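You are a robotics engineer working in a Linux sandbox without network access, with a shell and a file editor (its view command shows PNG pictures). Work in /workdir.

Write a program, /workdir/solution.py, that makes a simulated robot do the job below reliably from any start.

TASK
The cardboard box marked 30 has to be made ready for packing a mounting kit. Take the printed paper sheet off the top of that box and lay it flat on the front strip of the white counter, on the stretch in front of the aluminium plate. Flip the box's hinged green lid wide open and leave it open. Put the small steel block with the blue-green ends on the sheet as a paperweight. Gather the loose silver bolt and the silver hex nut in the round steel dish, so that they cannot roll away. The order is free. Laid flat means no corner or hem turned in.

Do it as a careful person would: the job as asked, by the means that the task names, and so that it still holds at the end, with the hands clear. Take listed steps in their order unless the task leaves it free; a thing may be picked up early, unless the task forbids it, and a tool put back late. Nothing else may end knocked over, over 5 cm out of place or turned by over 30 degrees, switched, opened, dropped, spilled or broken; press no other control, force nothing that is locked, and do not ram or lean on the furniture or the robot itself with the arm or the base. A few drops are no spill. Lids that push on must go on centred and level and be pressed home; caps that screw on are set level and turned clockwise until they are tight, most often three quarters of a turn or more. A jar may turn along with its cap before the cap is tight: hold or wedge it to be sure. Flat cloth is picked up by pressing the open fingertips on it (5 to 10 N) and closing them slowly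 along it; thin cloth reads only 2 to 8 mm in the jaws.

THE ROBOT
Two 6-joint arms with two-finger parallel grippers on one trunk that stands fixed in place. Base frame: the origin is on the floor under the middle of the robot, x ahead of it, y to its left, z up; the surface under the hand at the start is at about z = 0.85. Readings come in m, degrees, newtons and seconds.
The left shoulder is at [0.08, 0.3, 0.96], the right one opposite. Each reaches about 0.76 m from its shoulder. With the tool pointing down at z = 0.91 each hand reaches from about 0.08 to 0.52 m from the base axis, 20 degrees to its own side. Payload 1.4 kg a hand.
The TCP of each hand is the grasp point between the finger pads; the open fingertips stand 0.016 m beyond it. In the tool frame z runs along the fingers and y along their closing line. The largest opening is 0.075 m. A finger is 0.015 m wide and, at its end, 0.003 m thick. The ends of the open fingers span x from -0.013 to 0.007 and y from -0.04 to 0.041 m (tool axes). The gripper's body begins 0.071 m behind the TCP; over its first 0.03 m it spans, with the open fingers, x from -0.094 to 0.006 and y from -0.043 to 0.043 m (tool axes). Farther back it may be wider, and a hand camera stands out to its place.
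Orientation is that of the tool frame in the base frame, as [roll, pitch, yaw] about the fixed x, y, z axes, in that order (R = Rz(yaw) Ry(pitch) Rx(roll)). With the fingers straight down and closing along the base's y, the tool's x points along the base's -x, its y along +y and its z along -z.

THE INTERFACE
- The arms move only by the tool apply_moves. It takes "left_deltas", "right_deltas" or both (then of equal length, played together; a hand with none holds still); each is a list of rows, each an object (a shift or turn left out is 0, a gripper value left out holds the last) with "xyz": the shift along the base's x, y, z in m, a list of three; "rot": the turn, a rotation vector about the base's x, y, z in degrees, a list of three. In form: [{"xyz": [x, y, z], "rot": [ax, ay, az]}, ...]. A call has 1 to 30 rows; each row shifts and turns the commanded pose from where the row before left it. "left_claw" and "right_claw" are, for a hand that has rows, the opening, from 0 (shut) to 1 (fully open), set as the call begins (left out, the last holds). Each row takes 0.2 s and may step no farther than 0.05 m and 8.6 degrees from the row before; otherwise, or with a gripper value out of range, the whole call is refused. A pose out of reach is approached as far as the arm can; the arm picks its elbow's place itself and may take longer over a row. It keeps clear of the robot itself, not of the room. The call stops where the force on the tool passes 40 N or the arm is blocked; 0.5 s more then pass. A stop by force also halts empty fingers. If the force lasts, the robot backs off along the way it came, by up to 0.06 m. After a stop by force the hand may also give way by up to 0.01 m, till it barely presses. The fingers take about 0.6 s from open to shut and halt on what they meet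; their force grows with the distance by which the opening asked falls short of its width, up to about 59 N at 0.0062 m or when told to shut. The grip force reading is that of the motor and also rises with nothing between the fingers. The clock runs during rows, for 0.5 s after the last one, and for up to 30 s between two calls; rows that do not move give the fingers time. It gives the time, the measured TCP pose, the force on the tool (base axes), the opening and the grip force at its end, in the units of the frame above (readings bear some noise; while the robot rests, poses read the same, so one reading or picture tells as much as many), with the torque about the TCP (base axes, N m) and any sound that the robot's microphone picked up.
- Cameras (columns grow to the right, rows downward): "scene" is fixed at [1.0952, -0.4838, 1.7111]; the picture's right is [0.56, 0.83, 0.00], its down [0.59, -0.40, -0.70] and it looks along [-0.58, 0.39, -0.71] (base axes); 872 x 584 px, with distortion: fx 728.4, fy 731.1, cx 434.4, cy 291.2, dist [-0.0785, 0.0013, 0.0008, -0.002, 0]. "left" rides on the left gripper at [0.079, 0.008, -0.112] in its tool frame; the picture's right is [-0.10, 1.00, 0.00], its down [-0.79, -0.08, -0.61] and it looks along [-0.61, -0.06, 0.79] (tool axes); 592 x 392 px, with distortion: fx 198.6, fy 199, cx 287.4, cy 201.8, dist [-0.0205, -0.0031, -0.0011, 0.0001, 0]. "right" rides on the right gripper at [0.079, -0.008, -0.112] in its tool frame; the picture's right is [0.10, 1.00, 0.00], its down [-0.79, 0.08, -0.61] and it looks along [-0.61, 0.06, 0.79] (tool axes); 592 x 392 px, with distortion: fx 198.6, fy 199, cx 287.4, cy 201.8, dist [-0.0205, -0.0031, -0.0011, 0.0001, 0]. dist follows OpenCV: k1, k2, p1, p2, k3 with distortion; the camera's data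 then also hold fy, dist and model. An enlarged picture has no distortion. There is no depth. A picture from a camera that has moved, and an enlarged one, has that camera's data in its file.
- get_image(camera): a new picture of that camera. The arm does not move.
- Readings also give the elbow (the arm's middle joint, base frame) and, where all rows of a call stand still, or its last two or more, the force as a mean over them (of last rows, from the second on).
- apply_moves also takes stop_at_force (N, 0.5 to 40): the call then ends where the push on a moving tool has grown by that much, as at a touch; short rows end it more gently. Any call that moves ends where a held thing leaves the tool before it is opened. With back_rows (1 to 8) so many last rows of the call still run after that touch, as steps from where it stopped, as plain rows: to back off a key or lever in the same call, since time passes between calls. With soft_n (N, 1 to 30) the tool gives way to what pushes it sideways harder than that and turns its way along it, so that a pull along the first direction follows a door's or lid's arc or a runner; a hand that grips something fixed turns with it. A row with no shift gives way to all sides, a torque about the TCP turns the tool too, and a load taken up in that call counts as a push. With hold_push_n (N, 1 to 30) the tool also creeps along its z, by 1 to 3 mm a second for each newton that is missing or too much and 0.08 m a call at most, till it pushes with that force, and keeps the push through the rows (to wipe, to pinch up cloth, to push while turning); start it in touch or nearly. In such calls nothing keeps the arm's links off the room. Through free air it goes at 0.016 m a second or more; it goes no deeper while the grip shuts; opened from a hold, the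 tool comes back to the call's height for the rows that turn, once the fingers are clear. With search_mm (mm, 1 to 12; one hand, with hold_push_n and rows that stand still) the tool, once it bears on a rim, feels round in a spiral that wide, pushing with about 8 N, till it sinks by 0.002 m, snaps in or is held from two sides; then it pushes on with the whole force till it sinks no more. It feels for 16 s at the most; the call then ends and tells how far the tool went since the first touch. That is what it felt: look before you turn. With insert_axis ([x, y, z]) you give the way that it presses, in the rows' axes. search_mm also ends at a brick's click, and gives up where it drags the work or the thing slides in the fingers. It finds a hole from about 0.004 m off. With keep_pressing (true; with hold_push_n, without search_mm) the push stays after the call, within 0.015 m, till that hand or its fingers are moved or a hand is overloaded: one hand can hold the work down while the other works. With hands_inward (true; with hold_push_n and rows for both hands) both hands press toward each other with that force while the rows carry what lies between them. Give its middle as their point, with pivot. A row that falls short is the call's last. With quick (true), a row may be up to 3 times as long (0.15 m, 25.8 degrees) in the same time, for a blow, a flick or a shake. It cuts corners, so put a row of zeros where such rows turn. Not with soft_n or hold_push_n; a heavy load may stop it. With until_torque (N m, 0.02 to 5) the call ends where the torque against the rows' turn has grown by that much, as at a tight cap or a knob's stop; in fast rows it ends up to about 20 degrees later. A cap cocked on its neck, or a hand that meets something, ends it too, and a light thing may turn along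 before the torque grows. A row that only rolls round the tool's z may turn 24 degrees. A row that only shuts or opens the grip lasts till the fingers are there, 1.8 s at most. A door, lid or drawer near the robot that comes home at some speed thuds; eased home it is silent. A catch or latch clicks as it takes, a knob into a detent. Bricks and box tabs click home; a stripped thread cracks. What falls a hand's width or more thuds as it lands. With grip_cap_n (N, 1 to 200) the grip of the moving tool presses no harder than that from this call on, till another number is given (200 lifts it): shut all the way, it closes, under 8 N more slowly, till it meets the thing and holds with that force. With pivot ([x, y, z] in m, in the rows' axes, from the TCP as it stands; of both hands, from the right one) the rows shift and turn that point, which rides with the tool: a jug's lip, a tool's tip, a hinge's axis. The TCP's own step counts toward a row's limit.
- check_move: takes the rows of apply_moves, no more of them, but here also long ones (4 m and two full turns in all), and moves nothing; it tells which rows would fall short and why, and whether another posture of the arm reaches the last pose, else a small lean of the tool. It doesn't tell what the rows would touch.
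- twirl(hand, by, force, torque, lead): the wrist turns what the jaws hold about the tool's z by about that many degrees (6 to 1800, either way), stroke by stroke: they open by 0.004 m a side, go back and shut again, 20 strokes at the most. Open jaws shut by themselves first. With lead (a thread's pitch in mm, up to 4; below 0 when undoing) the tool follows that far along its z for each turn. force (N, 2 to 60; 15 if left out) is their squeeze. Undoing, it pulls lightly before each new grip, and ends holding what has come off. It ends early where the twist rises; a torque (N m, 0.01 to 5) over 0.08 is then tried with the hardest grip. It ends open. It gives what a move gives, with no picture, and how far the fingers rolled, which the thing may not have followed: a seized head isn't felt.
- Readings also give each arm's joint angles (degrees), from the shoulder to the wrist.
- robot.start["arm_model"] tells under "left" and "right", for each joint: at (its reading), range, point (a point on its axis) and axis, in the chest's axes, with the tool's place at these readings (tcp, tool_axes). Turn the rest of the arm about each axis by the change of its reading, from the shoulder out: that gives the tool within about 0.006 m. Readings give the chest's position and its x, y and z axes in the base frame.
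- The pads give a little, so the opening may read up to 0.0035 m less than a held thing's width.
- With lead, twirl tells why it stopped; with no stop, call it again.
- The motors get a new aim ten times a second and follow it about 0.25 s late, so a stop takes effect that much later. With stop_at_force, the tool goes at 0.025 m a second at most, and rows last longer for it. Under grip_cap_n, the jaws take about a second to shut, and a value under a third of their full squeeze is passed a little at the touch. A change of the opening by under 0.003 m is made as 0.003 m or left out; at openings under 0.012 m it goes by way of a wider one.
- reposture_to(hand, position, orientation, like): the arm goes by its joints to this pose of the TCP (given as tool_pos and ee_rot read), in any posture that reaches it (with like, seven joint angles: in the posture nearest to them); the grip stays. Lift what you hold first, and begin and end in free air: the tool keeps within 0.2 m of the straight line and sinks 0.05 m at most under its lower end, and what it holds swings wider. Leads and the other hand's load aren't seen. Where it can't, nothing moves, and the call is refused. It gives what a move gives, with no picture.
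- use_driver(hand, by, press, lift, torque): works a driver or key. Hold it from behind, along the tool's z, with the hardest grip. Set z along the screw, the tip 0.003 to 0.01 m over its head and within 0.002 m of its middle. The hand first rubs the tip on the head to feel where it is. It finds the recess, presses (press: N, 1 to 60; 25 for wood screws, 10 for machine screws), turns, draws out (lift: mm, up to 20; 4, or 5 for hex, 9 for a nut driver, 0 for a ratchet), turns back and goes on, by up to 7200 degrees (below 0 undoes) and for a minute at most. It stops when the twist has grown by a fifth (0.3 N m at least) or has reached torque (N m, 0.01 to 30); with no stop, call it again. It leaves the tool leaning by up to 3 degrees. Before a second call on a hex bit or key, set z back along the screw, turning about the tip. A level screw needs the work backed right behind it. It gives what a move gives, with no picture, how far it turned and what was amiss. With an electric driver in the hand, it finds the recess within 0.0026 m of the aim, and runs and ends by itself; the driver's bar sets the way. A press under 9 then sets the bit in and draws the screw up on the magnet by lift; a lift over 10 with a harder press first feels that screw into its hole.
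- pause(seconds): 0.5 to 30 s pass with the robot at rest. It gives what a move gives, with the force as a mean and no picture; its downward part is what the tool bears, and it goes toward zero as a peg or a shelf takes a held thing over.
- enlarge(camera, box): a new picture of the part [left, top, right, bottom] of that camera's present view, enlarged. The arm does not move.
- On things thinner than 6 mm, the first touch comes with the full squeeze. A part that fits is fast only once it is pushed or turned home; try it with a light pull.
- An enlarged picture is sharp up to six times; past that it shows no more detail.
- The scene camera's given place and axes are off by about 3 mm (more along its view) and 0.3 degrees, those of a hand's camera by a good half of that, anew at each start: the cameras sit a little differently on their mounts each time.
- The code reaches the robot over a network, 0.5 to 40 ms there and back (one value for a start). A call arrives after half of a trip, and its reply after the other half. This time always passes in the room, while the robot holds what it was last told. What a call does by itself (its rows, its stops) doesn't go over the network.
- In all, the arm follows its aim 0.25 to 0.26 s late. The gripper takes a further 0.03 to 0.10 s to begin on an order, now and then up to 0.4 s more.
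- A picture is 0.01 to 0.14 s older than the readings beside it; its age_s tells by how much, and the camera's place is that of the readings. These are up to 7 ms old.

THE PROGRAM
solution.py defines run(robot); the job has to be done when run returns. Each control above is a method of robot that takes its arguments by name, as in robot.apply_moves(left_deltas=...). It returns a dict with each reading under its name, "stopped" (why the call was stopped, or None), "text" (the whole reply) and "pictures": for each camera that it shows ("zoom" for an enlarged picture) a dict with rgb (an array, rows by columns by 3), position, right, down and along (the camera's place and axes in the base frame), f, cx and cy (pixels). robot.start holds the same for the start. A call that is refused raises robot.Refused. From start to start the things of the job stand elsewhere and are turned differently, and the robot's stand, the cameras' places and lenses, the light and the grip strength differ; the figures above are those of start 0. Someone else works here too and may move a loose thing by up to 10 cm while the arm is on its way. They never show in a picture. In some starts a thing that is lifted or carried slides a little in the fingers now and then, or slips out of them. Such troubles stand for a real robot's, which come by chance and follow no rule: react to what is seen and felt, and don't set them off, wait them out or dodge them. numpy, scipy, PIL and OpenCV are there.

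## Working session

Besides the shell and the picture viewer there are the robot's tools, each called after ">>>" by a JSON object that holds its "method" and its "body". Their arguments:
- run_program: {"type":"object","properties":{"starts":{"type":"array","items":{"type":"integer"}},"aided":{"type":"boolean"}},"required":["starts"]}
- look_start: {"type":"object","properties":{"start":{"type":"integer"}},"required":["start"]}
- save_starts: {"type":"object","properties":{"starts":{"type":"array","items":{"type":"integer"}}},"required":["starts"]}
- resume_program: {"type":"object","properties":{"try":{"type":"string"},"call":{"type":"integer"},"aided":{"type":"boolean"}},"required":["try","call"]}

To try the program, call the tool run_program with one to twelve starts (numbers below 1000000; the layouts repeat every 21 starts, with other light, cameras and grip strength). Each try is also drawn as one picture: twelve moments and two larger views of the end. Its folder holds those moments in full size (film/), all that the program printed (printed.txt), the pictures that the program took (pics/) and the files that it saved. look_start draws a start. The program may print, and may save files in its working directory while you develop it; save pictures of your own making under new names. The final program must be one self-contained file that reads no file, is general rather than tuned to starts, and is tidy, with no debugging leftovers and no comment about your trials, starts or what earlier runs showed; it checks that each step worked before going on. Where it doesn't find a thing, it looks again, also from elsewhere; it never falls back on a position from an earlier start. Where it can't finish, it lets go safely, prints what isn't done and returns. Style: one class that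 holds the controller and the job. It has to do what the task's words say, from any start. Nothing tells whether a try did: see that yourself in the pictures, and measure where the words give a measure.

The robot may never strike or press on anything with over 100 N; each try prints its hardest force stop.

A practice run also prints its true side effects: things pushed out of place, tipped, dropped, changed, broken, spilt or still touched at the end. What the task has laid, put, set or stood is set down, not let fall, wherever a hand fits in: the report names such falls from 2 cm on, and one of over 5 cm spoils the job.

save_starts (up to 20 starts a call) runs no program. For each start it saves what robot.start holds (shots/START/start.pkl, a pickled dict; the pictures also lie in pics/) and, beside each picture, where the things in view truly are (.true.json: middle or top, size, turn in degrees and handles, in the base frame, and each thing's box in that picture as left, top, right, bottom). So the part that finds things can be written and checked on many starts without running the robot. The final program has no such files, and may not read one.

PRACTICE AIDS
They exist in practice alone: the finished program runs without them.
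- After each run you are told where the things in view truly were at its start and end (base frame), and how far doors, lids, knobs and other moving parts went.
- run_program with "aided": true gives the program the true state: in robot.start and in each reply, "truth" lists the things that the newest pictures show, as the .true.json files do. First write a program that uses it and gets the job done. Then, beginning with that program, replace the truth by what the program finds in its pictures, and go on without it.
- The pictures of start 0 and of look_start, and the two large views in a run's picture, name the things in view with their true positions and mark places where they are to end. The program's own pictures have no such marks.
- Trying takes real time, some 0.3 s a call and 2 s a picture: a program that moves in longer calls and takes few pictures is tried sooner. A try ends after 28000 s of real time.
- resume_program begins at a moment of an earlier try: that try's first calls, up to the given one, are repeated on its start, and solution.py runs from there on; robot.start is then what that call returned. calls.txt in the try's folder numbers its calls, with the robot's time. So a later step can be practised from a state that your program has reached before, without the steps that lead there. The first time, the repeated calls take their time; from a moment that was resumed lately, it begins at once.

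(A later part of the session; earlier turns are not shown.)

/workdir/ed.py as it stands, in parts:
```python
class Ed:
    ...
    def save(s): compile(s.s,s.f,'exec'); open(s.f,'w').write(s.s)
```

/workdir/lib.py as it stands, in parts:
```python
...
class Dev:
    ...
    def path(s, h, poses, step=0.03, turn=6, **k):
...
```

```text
truly, at the start (base frame, m): printed paper sheet middle [0.645, 0.045, 0.918], its own corners [[0.591, 0.128, 0.918], [0.592, -0.037, 0.92], [0.699, -0.037, 0.918], [0.698, 0.128, 0.919]], 100% lying open; counter front strip top [0.405, 0.07, 0.85], turned -90.0 degrees; white cardboard box lid middle [0.641, 0.045, 0.916], turned to -0.0 degrees (shut 0.0, open 165.0); small sample block middle [0.378, 0.216, 0.859], turned -42.0 degrees; bolt middle [0.521, -0.194, 0.859], turned 98.0 degrees; parts dish top [0.355, -0.207, 0.864], turned -71.0 degrees; nut middle [0.536, 0.037, 0.854], turned 74.0 degrees; steel parts dish middle [0.355, -0.207, 0.871], turned -71.0 degrees; grey laptop network plug middle [0.595, -0.527, 0.862], turned 1.0 degrees; suction tool middle [0.67, -0.192, 1.026], turned 87.0 degrees; dark laptop ctrl key middle [0.668, 0.31, 0.868], slid to -0.0 (shut 0.0, open 0.002); dark laptop left key middle [0.669, 0.292, 0.868], slid to -0.0 (shut 0.0, open 0.002); dark laptop alt key middle [0.668, 0.327, 0.868], slid to -0.0 (shut 0.0, open 0.002); dark laptop up key middle [0.67, 0.274, 0.868], slid to -0.0 (shut 0.0, open 0.002); dark laptop down key middle [0.67, 0.256, 0.868], slid to -0.0 (shut 0.0, open 0.002); dark laptop right key middle [0.671, 0.238, 0.868], slid to -0.0 (shut 0.0, open 0.002)
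truly, at the end (base frame, m): printed paper sheet middle [0.429, 0.009, 0.85], its own corners [[0.373, 0.09, 0.85], [0.378, -0.075, 0.852], [0.485, -0.072, 0.85], [0.48, 0.093, 0.851]], 100% lying open; counter front strip top [0.405, 0.07, 0.85], turned -90.0 degrees; white cardboard box lid middle [0.77, 0.045, 0.935], turned to 165.0 degrees (shut 0.0, open 165.0); small sample block middle [0.426, -0.01, 0.86], turned -67.0 degrees; bolt middle [0.366, -0.199, 0.873], turned 104.0 degrees; parts dish top [0.355, -0.207, 0.864], turned -71.0 degrees; nut middle [0.328, -0.206, 0.868], turned 29.0 degrees; steel parts dish middle [0.355, -0.207, 0.871], turned -71.0 degrees; grey laptop network plug middle [0.595, -0.527, 0.862], turned 1.0 degrees; demo flyer middle [0.385, -0.73, 0.85], its own corners [[0.3, -0.827, 0.85], [0.448, -0.842, 0.85], [0.47, -0.633, 0.85], [0.322, -0.618, 0.85]], 100% lying open; dark laptop space key middle [0.665, 0.388, 0.868], slid to -0.0 (shut 0.0, open 0.002); dark laptop alt key middle [0.668, 0.327, 0.868], slid to -0.0 (shut 0.0, open 0.002); suction tool middle [0.67, -0.192, 1.026], turned 87.0 degrees; grey laptop ctrl key middle [0.622, -0.562, 0.873], slid to -0.0 (shut 0.0, open 0.002); dark laptop ctrl key middle [0.668, 0.31, 0.868], slid to -0.0 (shut 0.0, open 0.002); dark laptop alt key middle [0.663, 0.448, 0.868], slid to -0.0 (shut 0.0, open 0.002)
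truly, parts that move: white cardboard box lid turns from 0 (shut) to 165 (open) degrees: -0 at the start, -0 to 165 on the way, 165 at the end; dark laptop ctrl key slides from 0 (shut) to 2 (open) mm: -0 at the start, -0 to -0 on the way, -0 at the end; dark laptop left key slides from 0 (shut) to 2 (open) mm: -0 at the start, -0 to -0 on the way, -0 at the end; dark laptop alt key slides from 0 (shut) to 2 (open) mm: -0 at the start, -0 to -0 on the way, -0 at the end; dark laptop up key slides from 0 (shut) to 2 (open) mm: -0 at the start, -0 to -0 on the way, -0 at the end; dark laptop down key slides from 0 (shut) to 2 (open) mm: -0 at the start, -0 to -0 on the way, -0 at the end; dark laptop right key slides from 0 (shut) to 2 (open) mm: -0 at the start, -0 to -0 on the way, -0 at the end; grey laptop ctrl key slides from 0 (shut) to 2 (open) mm: -0 at the start, -0 to -0 on the way, -0 at the end
The job is done.

start 194: the program ran to its end; ended at 301 s after 239 calls; force stops 0; side effects: none; picture: runs/083_start194/film.png
truly, at the start (base frame, m): printed paper sheet middle [0.695, 0.195, 0.918], its own corners [[0.641, 0.278, 0.918], [0.642, 0.113, 0.92], [0.749, 0.113, 0.918], [0.748, 0.278, 0.919]], 100% lying open; counter front strip top [0.455, 0.22, 0.85], turned -90.0 degrees; white cardboard box lid middle [0.691, 0.195, 0.916], turned to -0.0 degrees (shut 0.0, open 165.0); small sample block middle [0.386, 0.466, 0.859], turned -134.0 degrees; bolt middle [0.551, -0.058, 0.859], turned -2.0 degrees; parts dish top [0.409, -0.15, 0.864], turned -153.0 degrees; nut middle [0.416, 0.101, 0.854], turned 49.0 degrees; steel parts dish middle [0.409, -0.15, 0.871], turned -153.0 degrees; grey laptop network plug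 middle [0.645, -0.377, 0.862], turned 1.0 degrees; demo flyer middle [0.435, -0.58, 0.85], its own corners [[0.35, -0.677, 0.85], [0.498, -0.692, 0.85], [0.52, -0.483, 0.85], [0.372, -0.468, 0.85]], 100% lying open; grey laptop ctrl key middle [0.672, -0.412, 0.873], slid to -0.0 (shut 0.0, open 0.002); grey laptop fn key middle [0.672, -0.432, 0.873], slid to -0.0 (shut 0.0, open 0.002); white cardboard box middle [0.696, 0.195, 0.886], turned -90.0 degrees; grey laptop menu key middle [0.673, -0.45, 0.873], slid to -0.0 (shut 0.0, open 0.002); right top drawer middle [0.539, -0.52, 0.708], slid to 0.0 (shut 0.0, open 0.42); grey laptop shift key middle [0.69, -0.421, 0.873], slid to -0.0 (shut 0.0, open 0.002)
truly, at the end (base frame, m): printed paper sheet middle [0.481, 0.161, 0.85], its own corners [[0.426, 0.243, 0.85], [0.43, 0.078, 0.852], [0.537, 0.08, 0.85], [0.533, 0.245, 0.851]], 100% lying open; counter front strip top [0.455, 0.22, 0.85], turned -90.0 degrees; white cardboard box lid middle [0.829, 0.196, 0.935], turned to 165.0 degrees (shut 0.0, open 165.0); small sample block middle [0.487, 0.15, 0.86], turned -179.0 degrees; bolt middle [0.42, -0.168, 0.873], turned 2.0 degrees; parts dish top [0.409, -0.15, 0.864], turned -153.0 degrees; nut middle [0.411, -0.116, 0.868], turned 28.0 degrees; steel parts dish middle [0.409, -0.15, 0.871], turned -153.0 degrees; demo flyer middle [0.435, -0.58, 0.85], its own corners [[0.35, -0.677, 0.85], [0.498, -0.692, 0.85], [0.52, -0.483, 0.85], [0.372, -0.468, 0.85]], 100% lying open; grey laptop network plug middle [0.645, -0.377, 0.862], turned 1.0 degrees; grey laptop ctrl key middle [0.672, -0.412, 0.873], slid to -0.0 (shut 0.0, open 0.002); grey laptop fn key middle [0.672, -0.432, 0.873], slid to -0.0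 (shut 0.0, open 0.002); grey laptop menu key middle [0.673, -0.45, 0.873], slid to -0.0 (shut 0.0, open 0.002); grey laptop alt key middle [0.673, -0.468, 0.873], slid to -0.0 (shut 0.0, open 0.002); right top drawer middle [0.539, -0.52, 0.708], slid to 0.0 (shut 0.0, open 0.42)
truly, parts that move: white cardboard box lid turns from 0 (shut) to 165 (open) degrees: -0 at the start, -0 to 165 on the way, 165 at the end; grey laptop ctrl key slides from 0 (shut) to 2 (open) mm: -0 at the start, -0 to -0 on the way, -0 at the end; grey laptop fn key slides from 0 (shut) to 2 (open) mm: -0 at the start, -0 to -0 on the way, -0 at the end; grey laptop menu key slides from 0 (shut) to 2 (open) mm: -0 at the start, -0 to -0 on the way, -0 at the end; right top drawer slides from 0 (shut) to 420 (open) mm: 0 at the start, 0 to 0 on the way, 0 at the end; grey laptop shift key slides from 0 (shut) to 2 (open) mm: -0 at the start, -0 to -0 on the way, -0 at the end; grey laptop alt key slides from 0 (shut) to 2 (open) mm: -0 at the start, -0 to -0 on the way, -0 at the end; grey laptop Z key slides from 0 (shut) to 2 (open) mm: -0 at the start, -0 to -0 on the way, -0 at the end
The job is done.

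start 235: the program ran to its end; ended at 323 s after 249 calls; force stops 0; side effects: none; picture: runs/083_start235/film.png
truly, at the start (base frame, m): printed paper sheet middle [0.695, 0.145, 0.918], its own corners [[0.641, 0.228, 0.918], [0.642, 0.063, 0.92], [0.749, 0.063, 0.918], [0.748, 0.228, 0.919]], 100% lying open; counter front strip top [0.455, 0.17, 0.85], turned -90.0 degrees; white cardboard box lid middle [0.691, 0.145, 0.916], turned to -0.0 degrees (shut 0.0, open 165.0); small sample block middle [0.56, 0.416, 0.859], turned -39.0 degrees; bolt middle [0.582, -0.058, 0.859], turned 21.0 degrees; parts dish top [0.411, -0.057, 0.864], turned -135.0 degrees; nut middle [0.437, 0.114, 0.854], turned -60.0 degrees; steel parts dish middle [0.411, -0.057, 0.871], turned -135.0 degrees; grey laptop network plug middle [0.645, -0.427, 0.862], turned 1.0 degrees; grey laptop ctrl key middle [0.672, -0.462, 0.873], slid to -0.0 (shut 0.0, open 0.002); dark laptop right key middle [0.721, 0.338, 0.868], slid to -0.0 (shut 0.0, open 0.002); dark laptop down key middle [0.72, 0.356, 0.868], slid to -0.0 (shut 0.0, open 0.002); grey laptop fn key middle [0.672, -0.482, 0.873], slid to -0.0 (shut 0.0, open 0.002); dark laptop up key middle [0.72, 0.374, 0.868], slid to -0.0 (shut 0.0, open 0.002); demo flyer middle [0.435, -0.63, 0.85], its own corners [[0.35, -0.727, 0.85], [0.498, -0.742, 0.85], [0.52, -0.533, 0.85], [0.372, -0.518, 0.85]], 100% lying open; white cardboard box middle [0.696, 0.145, 0.886], turned -90.0 degrees
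truly, at the end (base frame, m): printed paper sheet middle [0.476, 0.126, 0.85], its own corners [[0.419, 0.206, 0.85], [0.426, 0.042, 0.852], [0.533, 0.046, 0.85], [0.526, 0.211, 0.851]], 100% lying open; counter front strip top [0.455, 0.17, 0.85], turned -90.0 degrees; white cardboard box lid middle [0.823, 0.146, 0.935], turned to 165.0 degrees (shut 0.0, open 165.0); small sample block middle [0.48, 0.125, 0.86], turned -75.0 degrees; bolt middle [0.428, -0.067, 0.873], turned 64.0 degrees; parts dish top [0.411, -0.057, 0.864], turned -135.0 degrees; nut middle [0.402, -0.05, 0.868], turned -94.0 degrees; demo flyer middle [0.435, -0.63, 0.85], its own corners [[0.35, -0.727, 0.85], [0.498, -0.742, 0.85], [0.52, -0.533, 0.85], [0.372, -0.518, 0.85]], 100% lying open; steel parts dish middle [0.411, -0.057, 0.871], turned -135.0 degrees; grey laptop network plug middle [0.645, -0.427, 0.862], turned 1.0 degrees; grey laptop ctrl key middle [0.672, -0.462, 0.873], slid to -0.0 (shut 0.0, open 0.002); grey laptop fn key middle [0.672, -0.482, 0.873], slid to -0.0 (shut 0.0, open 0.002)
truly, parts that move: white cardboard box lid turns from 0 (shut) to 165 (open) degrees: -0 at the start, -0 to 165 on the way, 165 at the end; grey laptop ctrl key slides from 0 (shut) to 2 (open) mm: -0 at the start, -0 to -0 on the way, -0 at the end; dark laptop right key slides from 0 (shut) to 2 (open) mm: -0 at the start, -0 to -0 on the way, -0 at the end; dark laptop down key slides from 0 (shut) to 2 (open) mm: -0 at the start, -0 to -0 on the way, -0 at the end; grey laptop fn key slides from 0 (shut) to 2 (open) mm: -0 at the start, -0 to -0 on the way, -0 at the end; dark laptop up key slides from 0 (shut) to 2 (open) mm: -0 at the start, -0 to -0 on the way, -0 at the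 end; grey laptop shift key slides from 0 (shut) to 2 (open) mm: -0 at the start, -0 to -0 on the way, -0 at the end; grey laptop menu key slides from 0 (shut) to 2 (open) mm: -0 at the start, -0 to -0 on the way, -0 at the end
Starting a step afresh: the bolt is not where it was.
The job is done.

start 241: the program ran to its end; ended at 307 s after 236 calls; force stops 0; side effects: none; picture: runs/083_start241/film.png
truly, at the start (base frame, m): printed paper sheet middle [0.695, 0.145, 0.918], its own corners [[0.641, 0.228, 0.918], [0.642, 0.063, 0.92], [0.749, 0.063, 0.918], [0.748, 0.228, 0.919]], 100% lying open; counter front strip top [0.455, 0.17, 0.85], turned -90.0 degrees; white cardboard box lid middle [0.691, 0.145, 0.916], turned to -0.0 degrees (shut 0.0, open 165.0); small sample block middle [0.531, 0.505, 0.859], turned -89.0 degrees; bolt middle [0.59, -0.051, 0.859], turned -47.0 degrees; parts dish top [0.407, -0.05, 0.864], turned -70.0 degrees; nut middle [0.497, 0.126, 0.854], turned -106.0 degrees; steel parts dish middle [0.407, -0.05, 0.871], turned -70.0 degrees; grey laptop network plug middle [0.645, -0.427, 0.862], turned 1.0 degrees; grey laptop ctrl key middle [0.672, -0.462, 0.873], slid to -0.0 (shut 0.0, open 0.002); dark laptop right key middle [0.721, 0.338, 0.868], slid to -0.0 (shut 0.0, open 0.002); dark laptop down key middle [0.72, 0.356, 0.868], slid to -0.0 (shut 0.0, open 0.002); grey laptop fn key middle [0.672, -0.482, 0.873], slid to -0.0 (shut 0.0, open 0.002); dark laptop up key middle [0.72, 0.374, 0.868], slid to -0.0 (shut 0.0, open 0.002); demo flyer middle [0.435, -0.63, 0.85], its own corners [[0.35, -0.727, 0.85], [0.498, -0.742, 0.85], [0.52, -0.533, 0.85], [0.372, -0.518, 0.85]], 100%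 lying open; dark laptop left key middle [0.719, 0.392, 0.868], slid to -0.0 (shut 0.0, open 0.002)
truly, at the end (base frame, m): printed paper sheet middle [0.478, 0.122, 0.85], its own corners [[0.43, 0.208, 0.85], [0.419, 0.043, 0.852], [0.526, 0.036, 0.85], [0.537, 0.201, 0.851]], 100% lying open; counter front strip top [0.455, 0.17, 0.85], turned -90.0 degrees; white cardboard box lid middle [0.821, 0.145, 0.935], turned to 165.0 degrees (shut 0.0, open 165.0); small sample block middle [0.483, 0.111, 0.86], turned -137.0 degrees; bolt middle [0.43, -0.041, 0.873], turned -34.0 degrees; parts dish top [0.407, -0.05, 0.864], turned -70.0 degrees; nut middle [0.379, -0.047, 0.868], turned -134.0 degrees; demo flyer middle [0.435, -0.63, 0.85], its own corners [[0.35, -0.727, 0.85], [0.498, -0.742, 0.85], [0.52, -0.533, 0.85], [0.372, -0.518, 0.85]], 100% lying open; steel parts dish middle [0.407, -0.05, 0.871], turned -70.0 degrees; grey laptop network plug middle [0.645, -0.427, 0.862], turned 1.0 degrees; grey laptop ctrl key middle [0.672, -0.462, 0.873], slid to -0.0 (shut 0.0, open 0.002); grey laptop fn key middle [0.672, -0.482, 0.873], slid to -0.0 (shut 0.0, open 0.002)
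truly, parts that move: white cardboard box lid turns from 0 (shut) to 165 (open) degrees: -0 at the start, -0 to 165 on the way, 165 at the end; grey laptop ctrl key slides from 0 (shut) to 2 (open) mm: -0 at the start, -0 to -0 on the way, -0 at the end; dark laptop right key slides from 0 (shut) to 2 (open) mm: -0 at the start, -0 to -0 on the way, -0 at the end; dark laptop down key slides from 0 (shut) to 2 (open) mm: -0 at the start, -0 to -0 on the way, -0 at the end; grey laptop fn key slides from 0 (shut) to 2 (open) mm: -0 at the start, -0 to -0 on the way, -0 at the end; dark laptop up key slides from 0 (shut) to 2 (open) mm: -0 at the start, -0 to -0 on the way, -0 at the end; dark laptop left key slides from 0 (shut) to 2 (open) mm: -0 at the start, -0 to -0 on the way, -0 at the end; grey laptop shift key slides from 0 (shut) to 2 (open) mm: -0 at the start, -0 to -0 on the way, -0 at the end
The job is done.

start 243: the program ran to its end; ended at 336 s after 267 calls; force stops 0; side effects: none; picture: runs/083_start243/film.png
truly, at the start (base frame, m): printed paper sheet middle [0.695, 0.095, 0.918], its own corners [[0.641, 0.178, 0.918], [0.642, 0.013, 0.92], [0.749, 0.013, 0.918], [0.748, 0.178, 0.919]], 100% lying open; counter front strip top [0.455, 0.12, 0.85], turned -90.0 degrees; white cardboard box lid middle [0.691, 0.095, 0.916], turned to -0.0 degrees (shut 0.0, open 165.0); small sample block middle [0.572, 0.362, 0.859], turned 79.0 degrees; bolt middle [0.442, -0.114, 0.859], turned -129.0 degrees; parts dish top [0.419, -0.28, 0.864], turned -35.0 degrees; nut middle [0.507, 0.06, 0.854], turned -102.0 degrees; steel parts dish middle [0.419, -0.28, 0.871], turned -35.0 degrees; dark laptop down key middle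 [0.72, 0.306, 0.868], slid to -0.0 (shut 0.0, open 0.002); dark laptop up key middle [0.72, 0.324, 0.868], slid to -0.0 (shut 0.0, open 0.002); dark laptop right key middle [0.721, 0.288, 0.868], slid to -0.0 (shut 0.0, open 0.002); dark laptop left key middle [0.719, 0.342, 0.868], slid to -0.0 (shut 0.0, open 0.002); dark laptop ctrl key middle [0.718, 0.36, 0.868], slid to -0.0 (shut 0.0, open 0.002); dark laptop alt key middle [0.718, 0.377, 0.868], slid to -0.0 (shut 0.0, open 0.002); dark laptop shift key middle [0.738, 0.322, 0.868], slid to -0.0 (shut 0.0, open 0.002); dark laptop end key middle [0.74, 0.289, 0.868], slid to -0.0 (shut 0.0, open 0.002)
truly, at the end (base frame, m): printed paper sheet middle [0.479, 0.062, 0.85], its own corners [[0.424, 0.143, 0.85], [0.428, -0.022, 0.852], [0.534, -0.019, 0.85], [0.531, 0.145, 0.851]], 100% lying open; counter front strip top [0.455, 0.12, 0.85], turned -90.0 degrees; white cardboard box lid middle [0.826, 0.1, 0.935], turned to 165.0 degrees (shut 0.0, open 165.0); small sample block middle [0.488, 0.055, 0.86], turned 44.0 degrees; bolt middle [0.406, -0.267, 0.873], turned -153.0 degrees; parts dish top [0.419, -0.28, 0.864], turned -35.0 degrees; nut middle [0.415, -0.307, 0.868], turned -117.0 degrees; steel parts dish middle [0.419, -0.28, 0.871], turned -35.0 degrees; demo flyer middle [0.435, -0.68, 0.85], its own corners [[0.35, -0.777, 0.85], [0.498, -0.792, 0.85], [0.52, -0.583, 0.85], [0.372, -0.568, 0.85]], 100% lying open; grey laptop network plug middle [0.645, -0.477, 0.862], turned 1.0 degrees
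truly, parts that move: white cardboard box lid turns from 0 (shut) to 165 (open) degrees: -0 at the start, -0 to 165 on the way, 165 at the end; dark laptop down key slides from 0 (shut) to 2 (open) mm: -0 at the start, -0 to -0 on the way, -0 at the end; dark laptop up key slides from 0 (shut) to 2 (open) mm: -0 at the start, -0 to -0 on the way, -0 at the end; dark laptop right key slides from 0 (shut) to 2 (open) mm: -0 at the start, -0 to -0 on the way, -0 at the end; dark laptop left key slides from 0 (shut) to 2 (open) mm: -0 at the start, -0 to -0 on the way, -0 at the end; dark laptop ctrl key slides from 0 (shut) to 2 (open) mm: -0 at the start, -0 to -0 on the way, -0 at the end; dark laptop alt key slides from 0 (shut) to 2 (open) mm: -0 at the start, -0 to -0 on the way, -0 at the end; dark laptop shift key slides from 0 (shut) to 2 (open) mm: -0 at the start, -0 to -0 on the way, -0 at the end
The job is done.

start 239: the program ran to its end; ended at 310 s after 246 calls; force stops 0; side effects: none; picture: runs/083_start239/film.png
truly, at the start (base frame, m): printed paper sheet middle [0.695, -0.105, 0.918], its own corners [[0.641, -0.022, 0.918], [0.642, -0.187, 0.92], [0.749, -0.187, 0.918], [0.748, -0.022, 0.919]], 100% lying open; counter front strip top [0.455, -0.08, 0.85], turned -90.0 degrees; white cardboard box lid middle [0.691, -0.105, 0.916], turned to -0.0 degrees (shut 0.0, open 165.0); small sample block middle [0.52, 0.132, 0.859], turned -116.0 degrees; bolt middle [0.585, -0.433, 0.859], turned 29.0 degrees; parts dish top [0.42, -0.46, 0.864], turned 45.0 degrees; nut middle [0.494, -0.178, 0.854], turned -44.0 degrees; steel parts dish middle [0.42, -0.46, 0.871], turned 45.0 degrees; dark laptop menu key middle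 [0.712, 0.316, 0.868], slid to -0.0 (shut 0.0, open 0.002); dark laptop alt key middle [0.713, 0.298, 0.868], slid to -0.0 (shut 0.0, open 0.002); dark laptop fn key middle [0.712, 0.334, 0.868], slid to -0.0 (shut 0.0, open 0.002); dark laptop ctrl key middle [0.711, 0.354, 0.868], slid to -0.0 (shut 0.0, open 0.002); dark laptop space key middle [0.715, 0.238, 0.868], slid to -0.0 (shut 0.0, open 0.002); dark laptop Z key middle [0.731, 0.317, 0.868], slid to -0.0 (shut 0.0, open 0.002); dark laptop X key middle [0.732, 0.299, 0.868], slid to -0.0 (shut 0.0, open 0.002); dark laptop C key middle [0.732, 0.281, 0.868], slid to -0.0 (shut 0.0, open 0.002)
truly, at the end (base frame, m): printed paper sheet middle [0.474, -0.134, 0.85], its own corners [[0.419, -0.053, 0.85], [0.423, -0.218, 0.852], [0.53, -0.215, 0.85], [0.525, -0.05, 0.851]], 100% lying open; counter front strip top [0.455, -0.08, 0.85], turned -90.0 degrees; white cardboard box lid middle [0.815, -0.105, 0.935], turned to 165.0 degrees (shut 0.0, open 165.0); small sample block middle [0.48, -0.142, 0.86], turned -141.0 degrees; bolt middle [0.43, -0.478, 0.873], turned 18.0 degrees; parts dish top [0.42, -0.46, 0.864], turned 45.0 degrees; nut middle [0.418, -0.434, 0.868], turned -107.0 degrees; steel parts dish middle [0.42, -0.46, 0.871], turned 45.0 degrees
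truly, parts that move: white cardboard box lid turns from 0 (shut) to 165 (open) degrees: -0 at the start, -0 to 165 on the way, 165 at the end; dark laptop menu key slides from 0 (shut) to 2 (open) mm: -0 at the start, -0 to -0 on the way, -0 at the end; dark laptop alt key slides from 0 (shut) to 2 (open) mm: -0 at the start, -0 to -0 on the way, -0 at the end; dark laptop fn key slides from 0 (shut) to 2 (open) mm: -0 at the start, -0 to -0 on the way, -0 at the end; dark laptop ctrl key slides from 0 (shut) to 2 (open) mm: -0 at the start, -0 to -0 on the way, -0 at the end; dark laptop space key slides from 0 (shut) to 2 (open) mm: -0 at the start, -0 to -0 on the way, -0 at the end; dark laptop Z key slides from 0 (shut) to 2 (open) mm: -0 at the start, -0 to -0 on the way, -0 at the end; dark laptop X key slides from 0 (shut) to 2 (open) mm: -0 at the start, -0 to -0 on the way, -0 at the end
The job is done.
```

```bash
cd /workdir && cmp job.py solution.py && echo same && wc -l solution.py && ls runs | grep '^083' && python3 - <<'E'
import glob,os
from PIL import Image, ImageDraw
ds=sorted(glob.glob('runs/083_start*'))
ims=[]
for d in ds:
    fs=sorted(glob.glob(d+'/film/*'))
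    im=Image.open(fs[-1]).convert('RGB')
    print(d,fs[-1],im.size)
    im=im.resize((600,int(600*im.size[1]/im.size[0])))
    ImageDraw.Draw(im).text((5,5),os.path.basename(d),fill=(255,0,0))
    ims.append(im)
w,h=ims[0].size
M=Image.new('RGB',(w*3,h*4))
for i,im in enumerate(ims): M.paste(im,((i%3)*w,(i//3)*h))
M.save('tmp/ends083.png')
E
```

```text
same
1239 solution.py
083_start182
083_start183
083_start184
083_start186
083_start187
083_start189
083_start192
083_start194
083_start235
083_start239
083_start241
083_start243
runs/083_start182 runs/083_start182/film/11_302s.png (640, 400)
runs/083_start183 runs/083_start183/film/11_315s.png (640, 400)
runs/083_start184 runs/083_start184/film/11_338s.png (640, 400)
runs/083_start186 runs/083_start186/film/11_333s.png (640, 400)
runs/083_start187 runs/083_start187/film/11_303s.png (640, 400)
runs/083_start189 runs/083_start189/film/11_327s.png (640, 400)
runs/083_start192 runs/083_start192/film/11_376s.png (640, 400)
runs/083_start194 runs/083_start194/film/11_301s.png (640, 400)
runs/083_start235 runs/083_start235/film/11_323s.png (640, 400)
runs/083_start239 runs/083_start239/film/11_310s.png (640, 400)
runs/083_start241 runs/083_start241/film/11_307s.png (640, 400)
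runs/083_start243 runs/083_start243/film/11_336s.png (640, 400)
```

```bash
cd /workdir && for s in 184 186 235; do echo == $s; cat runs/083_start$s/printed.txt | head -40; ls runs/083_start$s; grep -n -i -E "stop|left the|force" runs/083_start$s/calls.txt | head -20; done
```

```text
== 184
Starting a step afresh: the right hand was stopped (stopped in row 2 (right hand): the force on the tool passed its limit at 40 N (the readings are from after the stop); the commanded pose is now the measured one).
Starting a step afresh: the nut has been moved.
The job is done.
calls.txt
film
film.png
pics
printed.txt
solution.py
== 186
Starting a step afresh: the right hand was stopped (stopped in row 9 (right hand): the held thing left the tool; the commanded pose is now the measured one).
The job is done.
calls.txt
film
film.png
pics
printed.txt
solution.py
== 235
Starting a step afresh: the bolt is not where it was.
The job is done.
calls.txt
film
film.png
pics
printed.txt
solution.py
```

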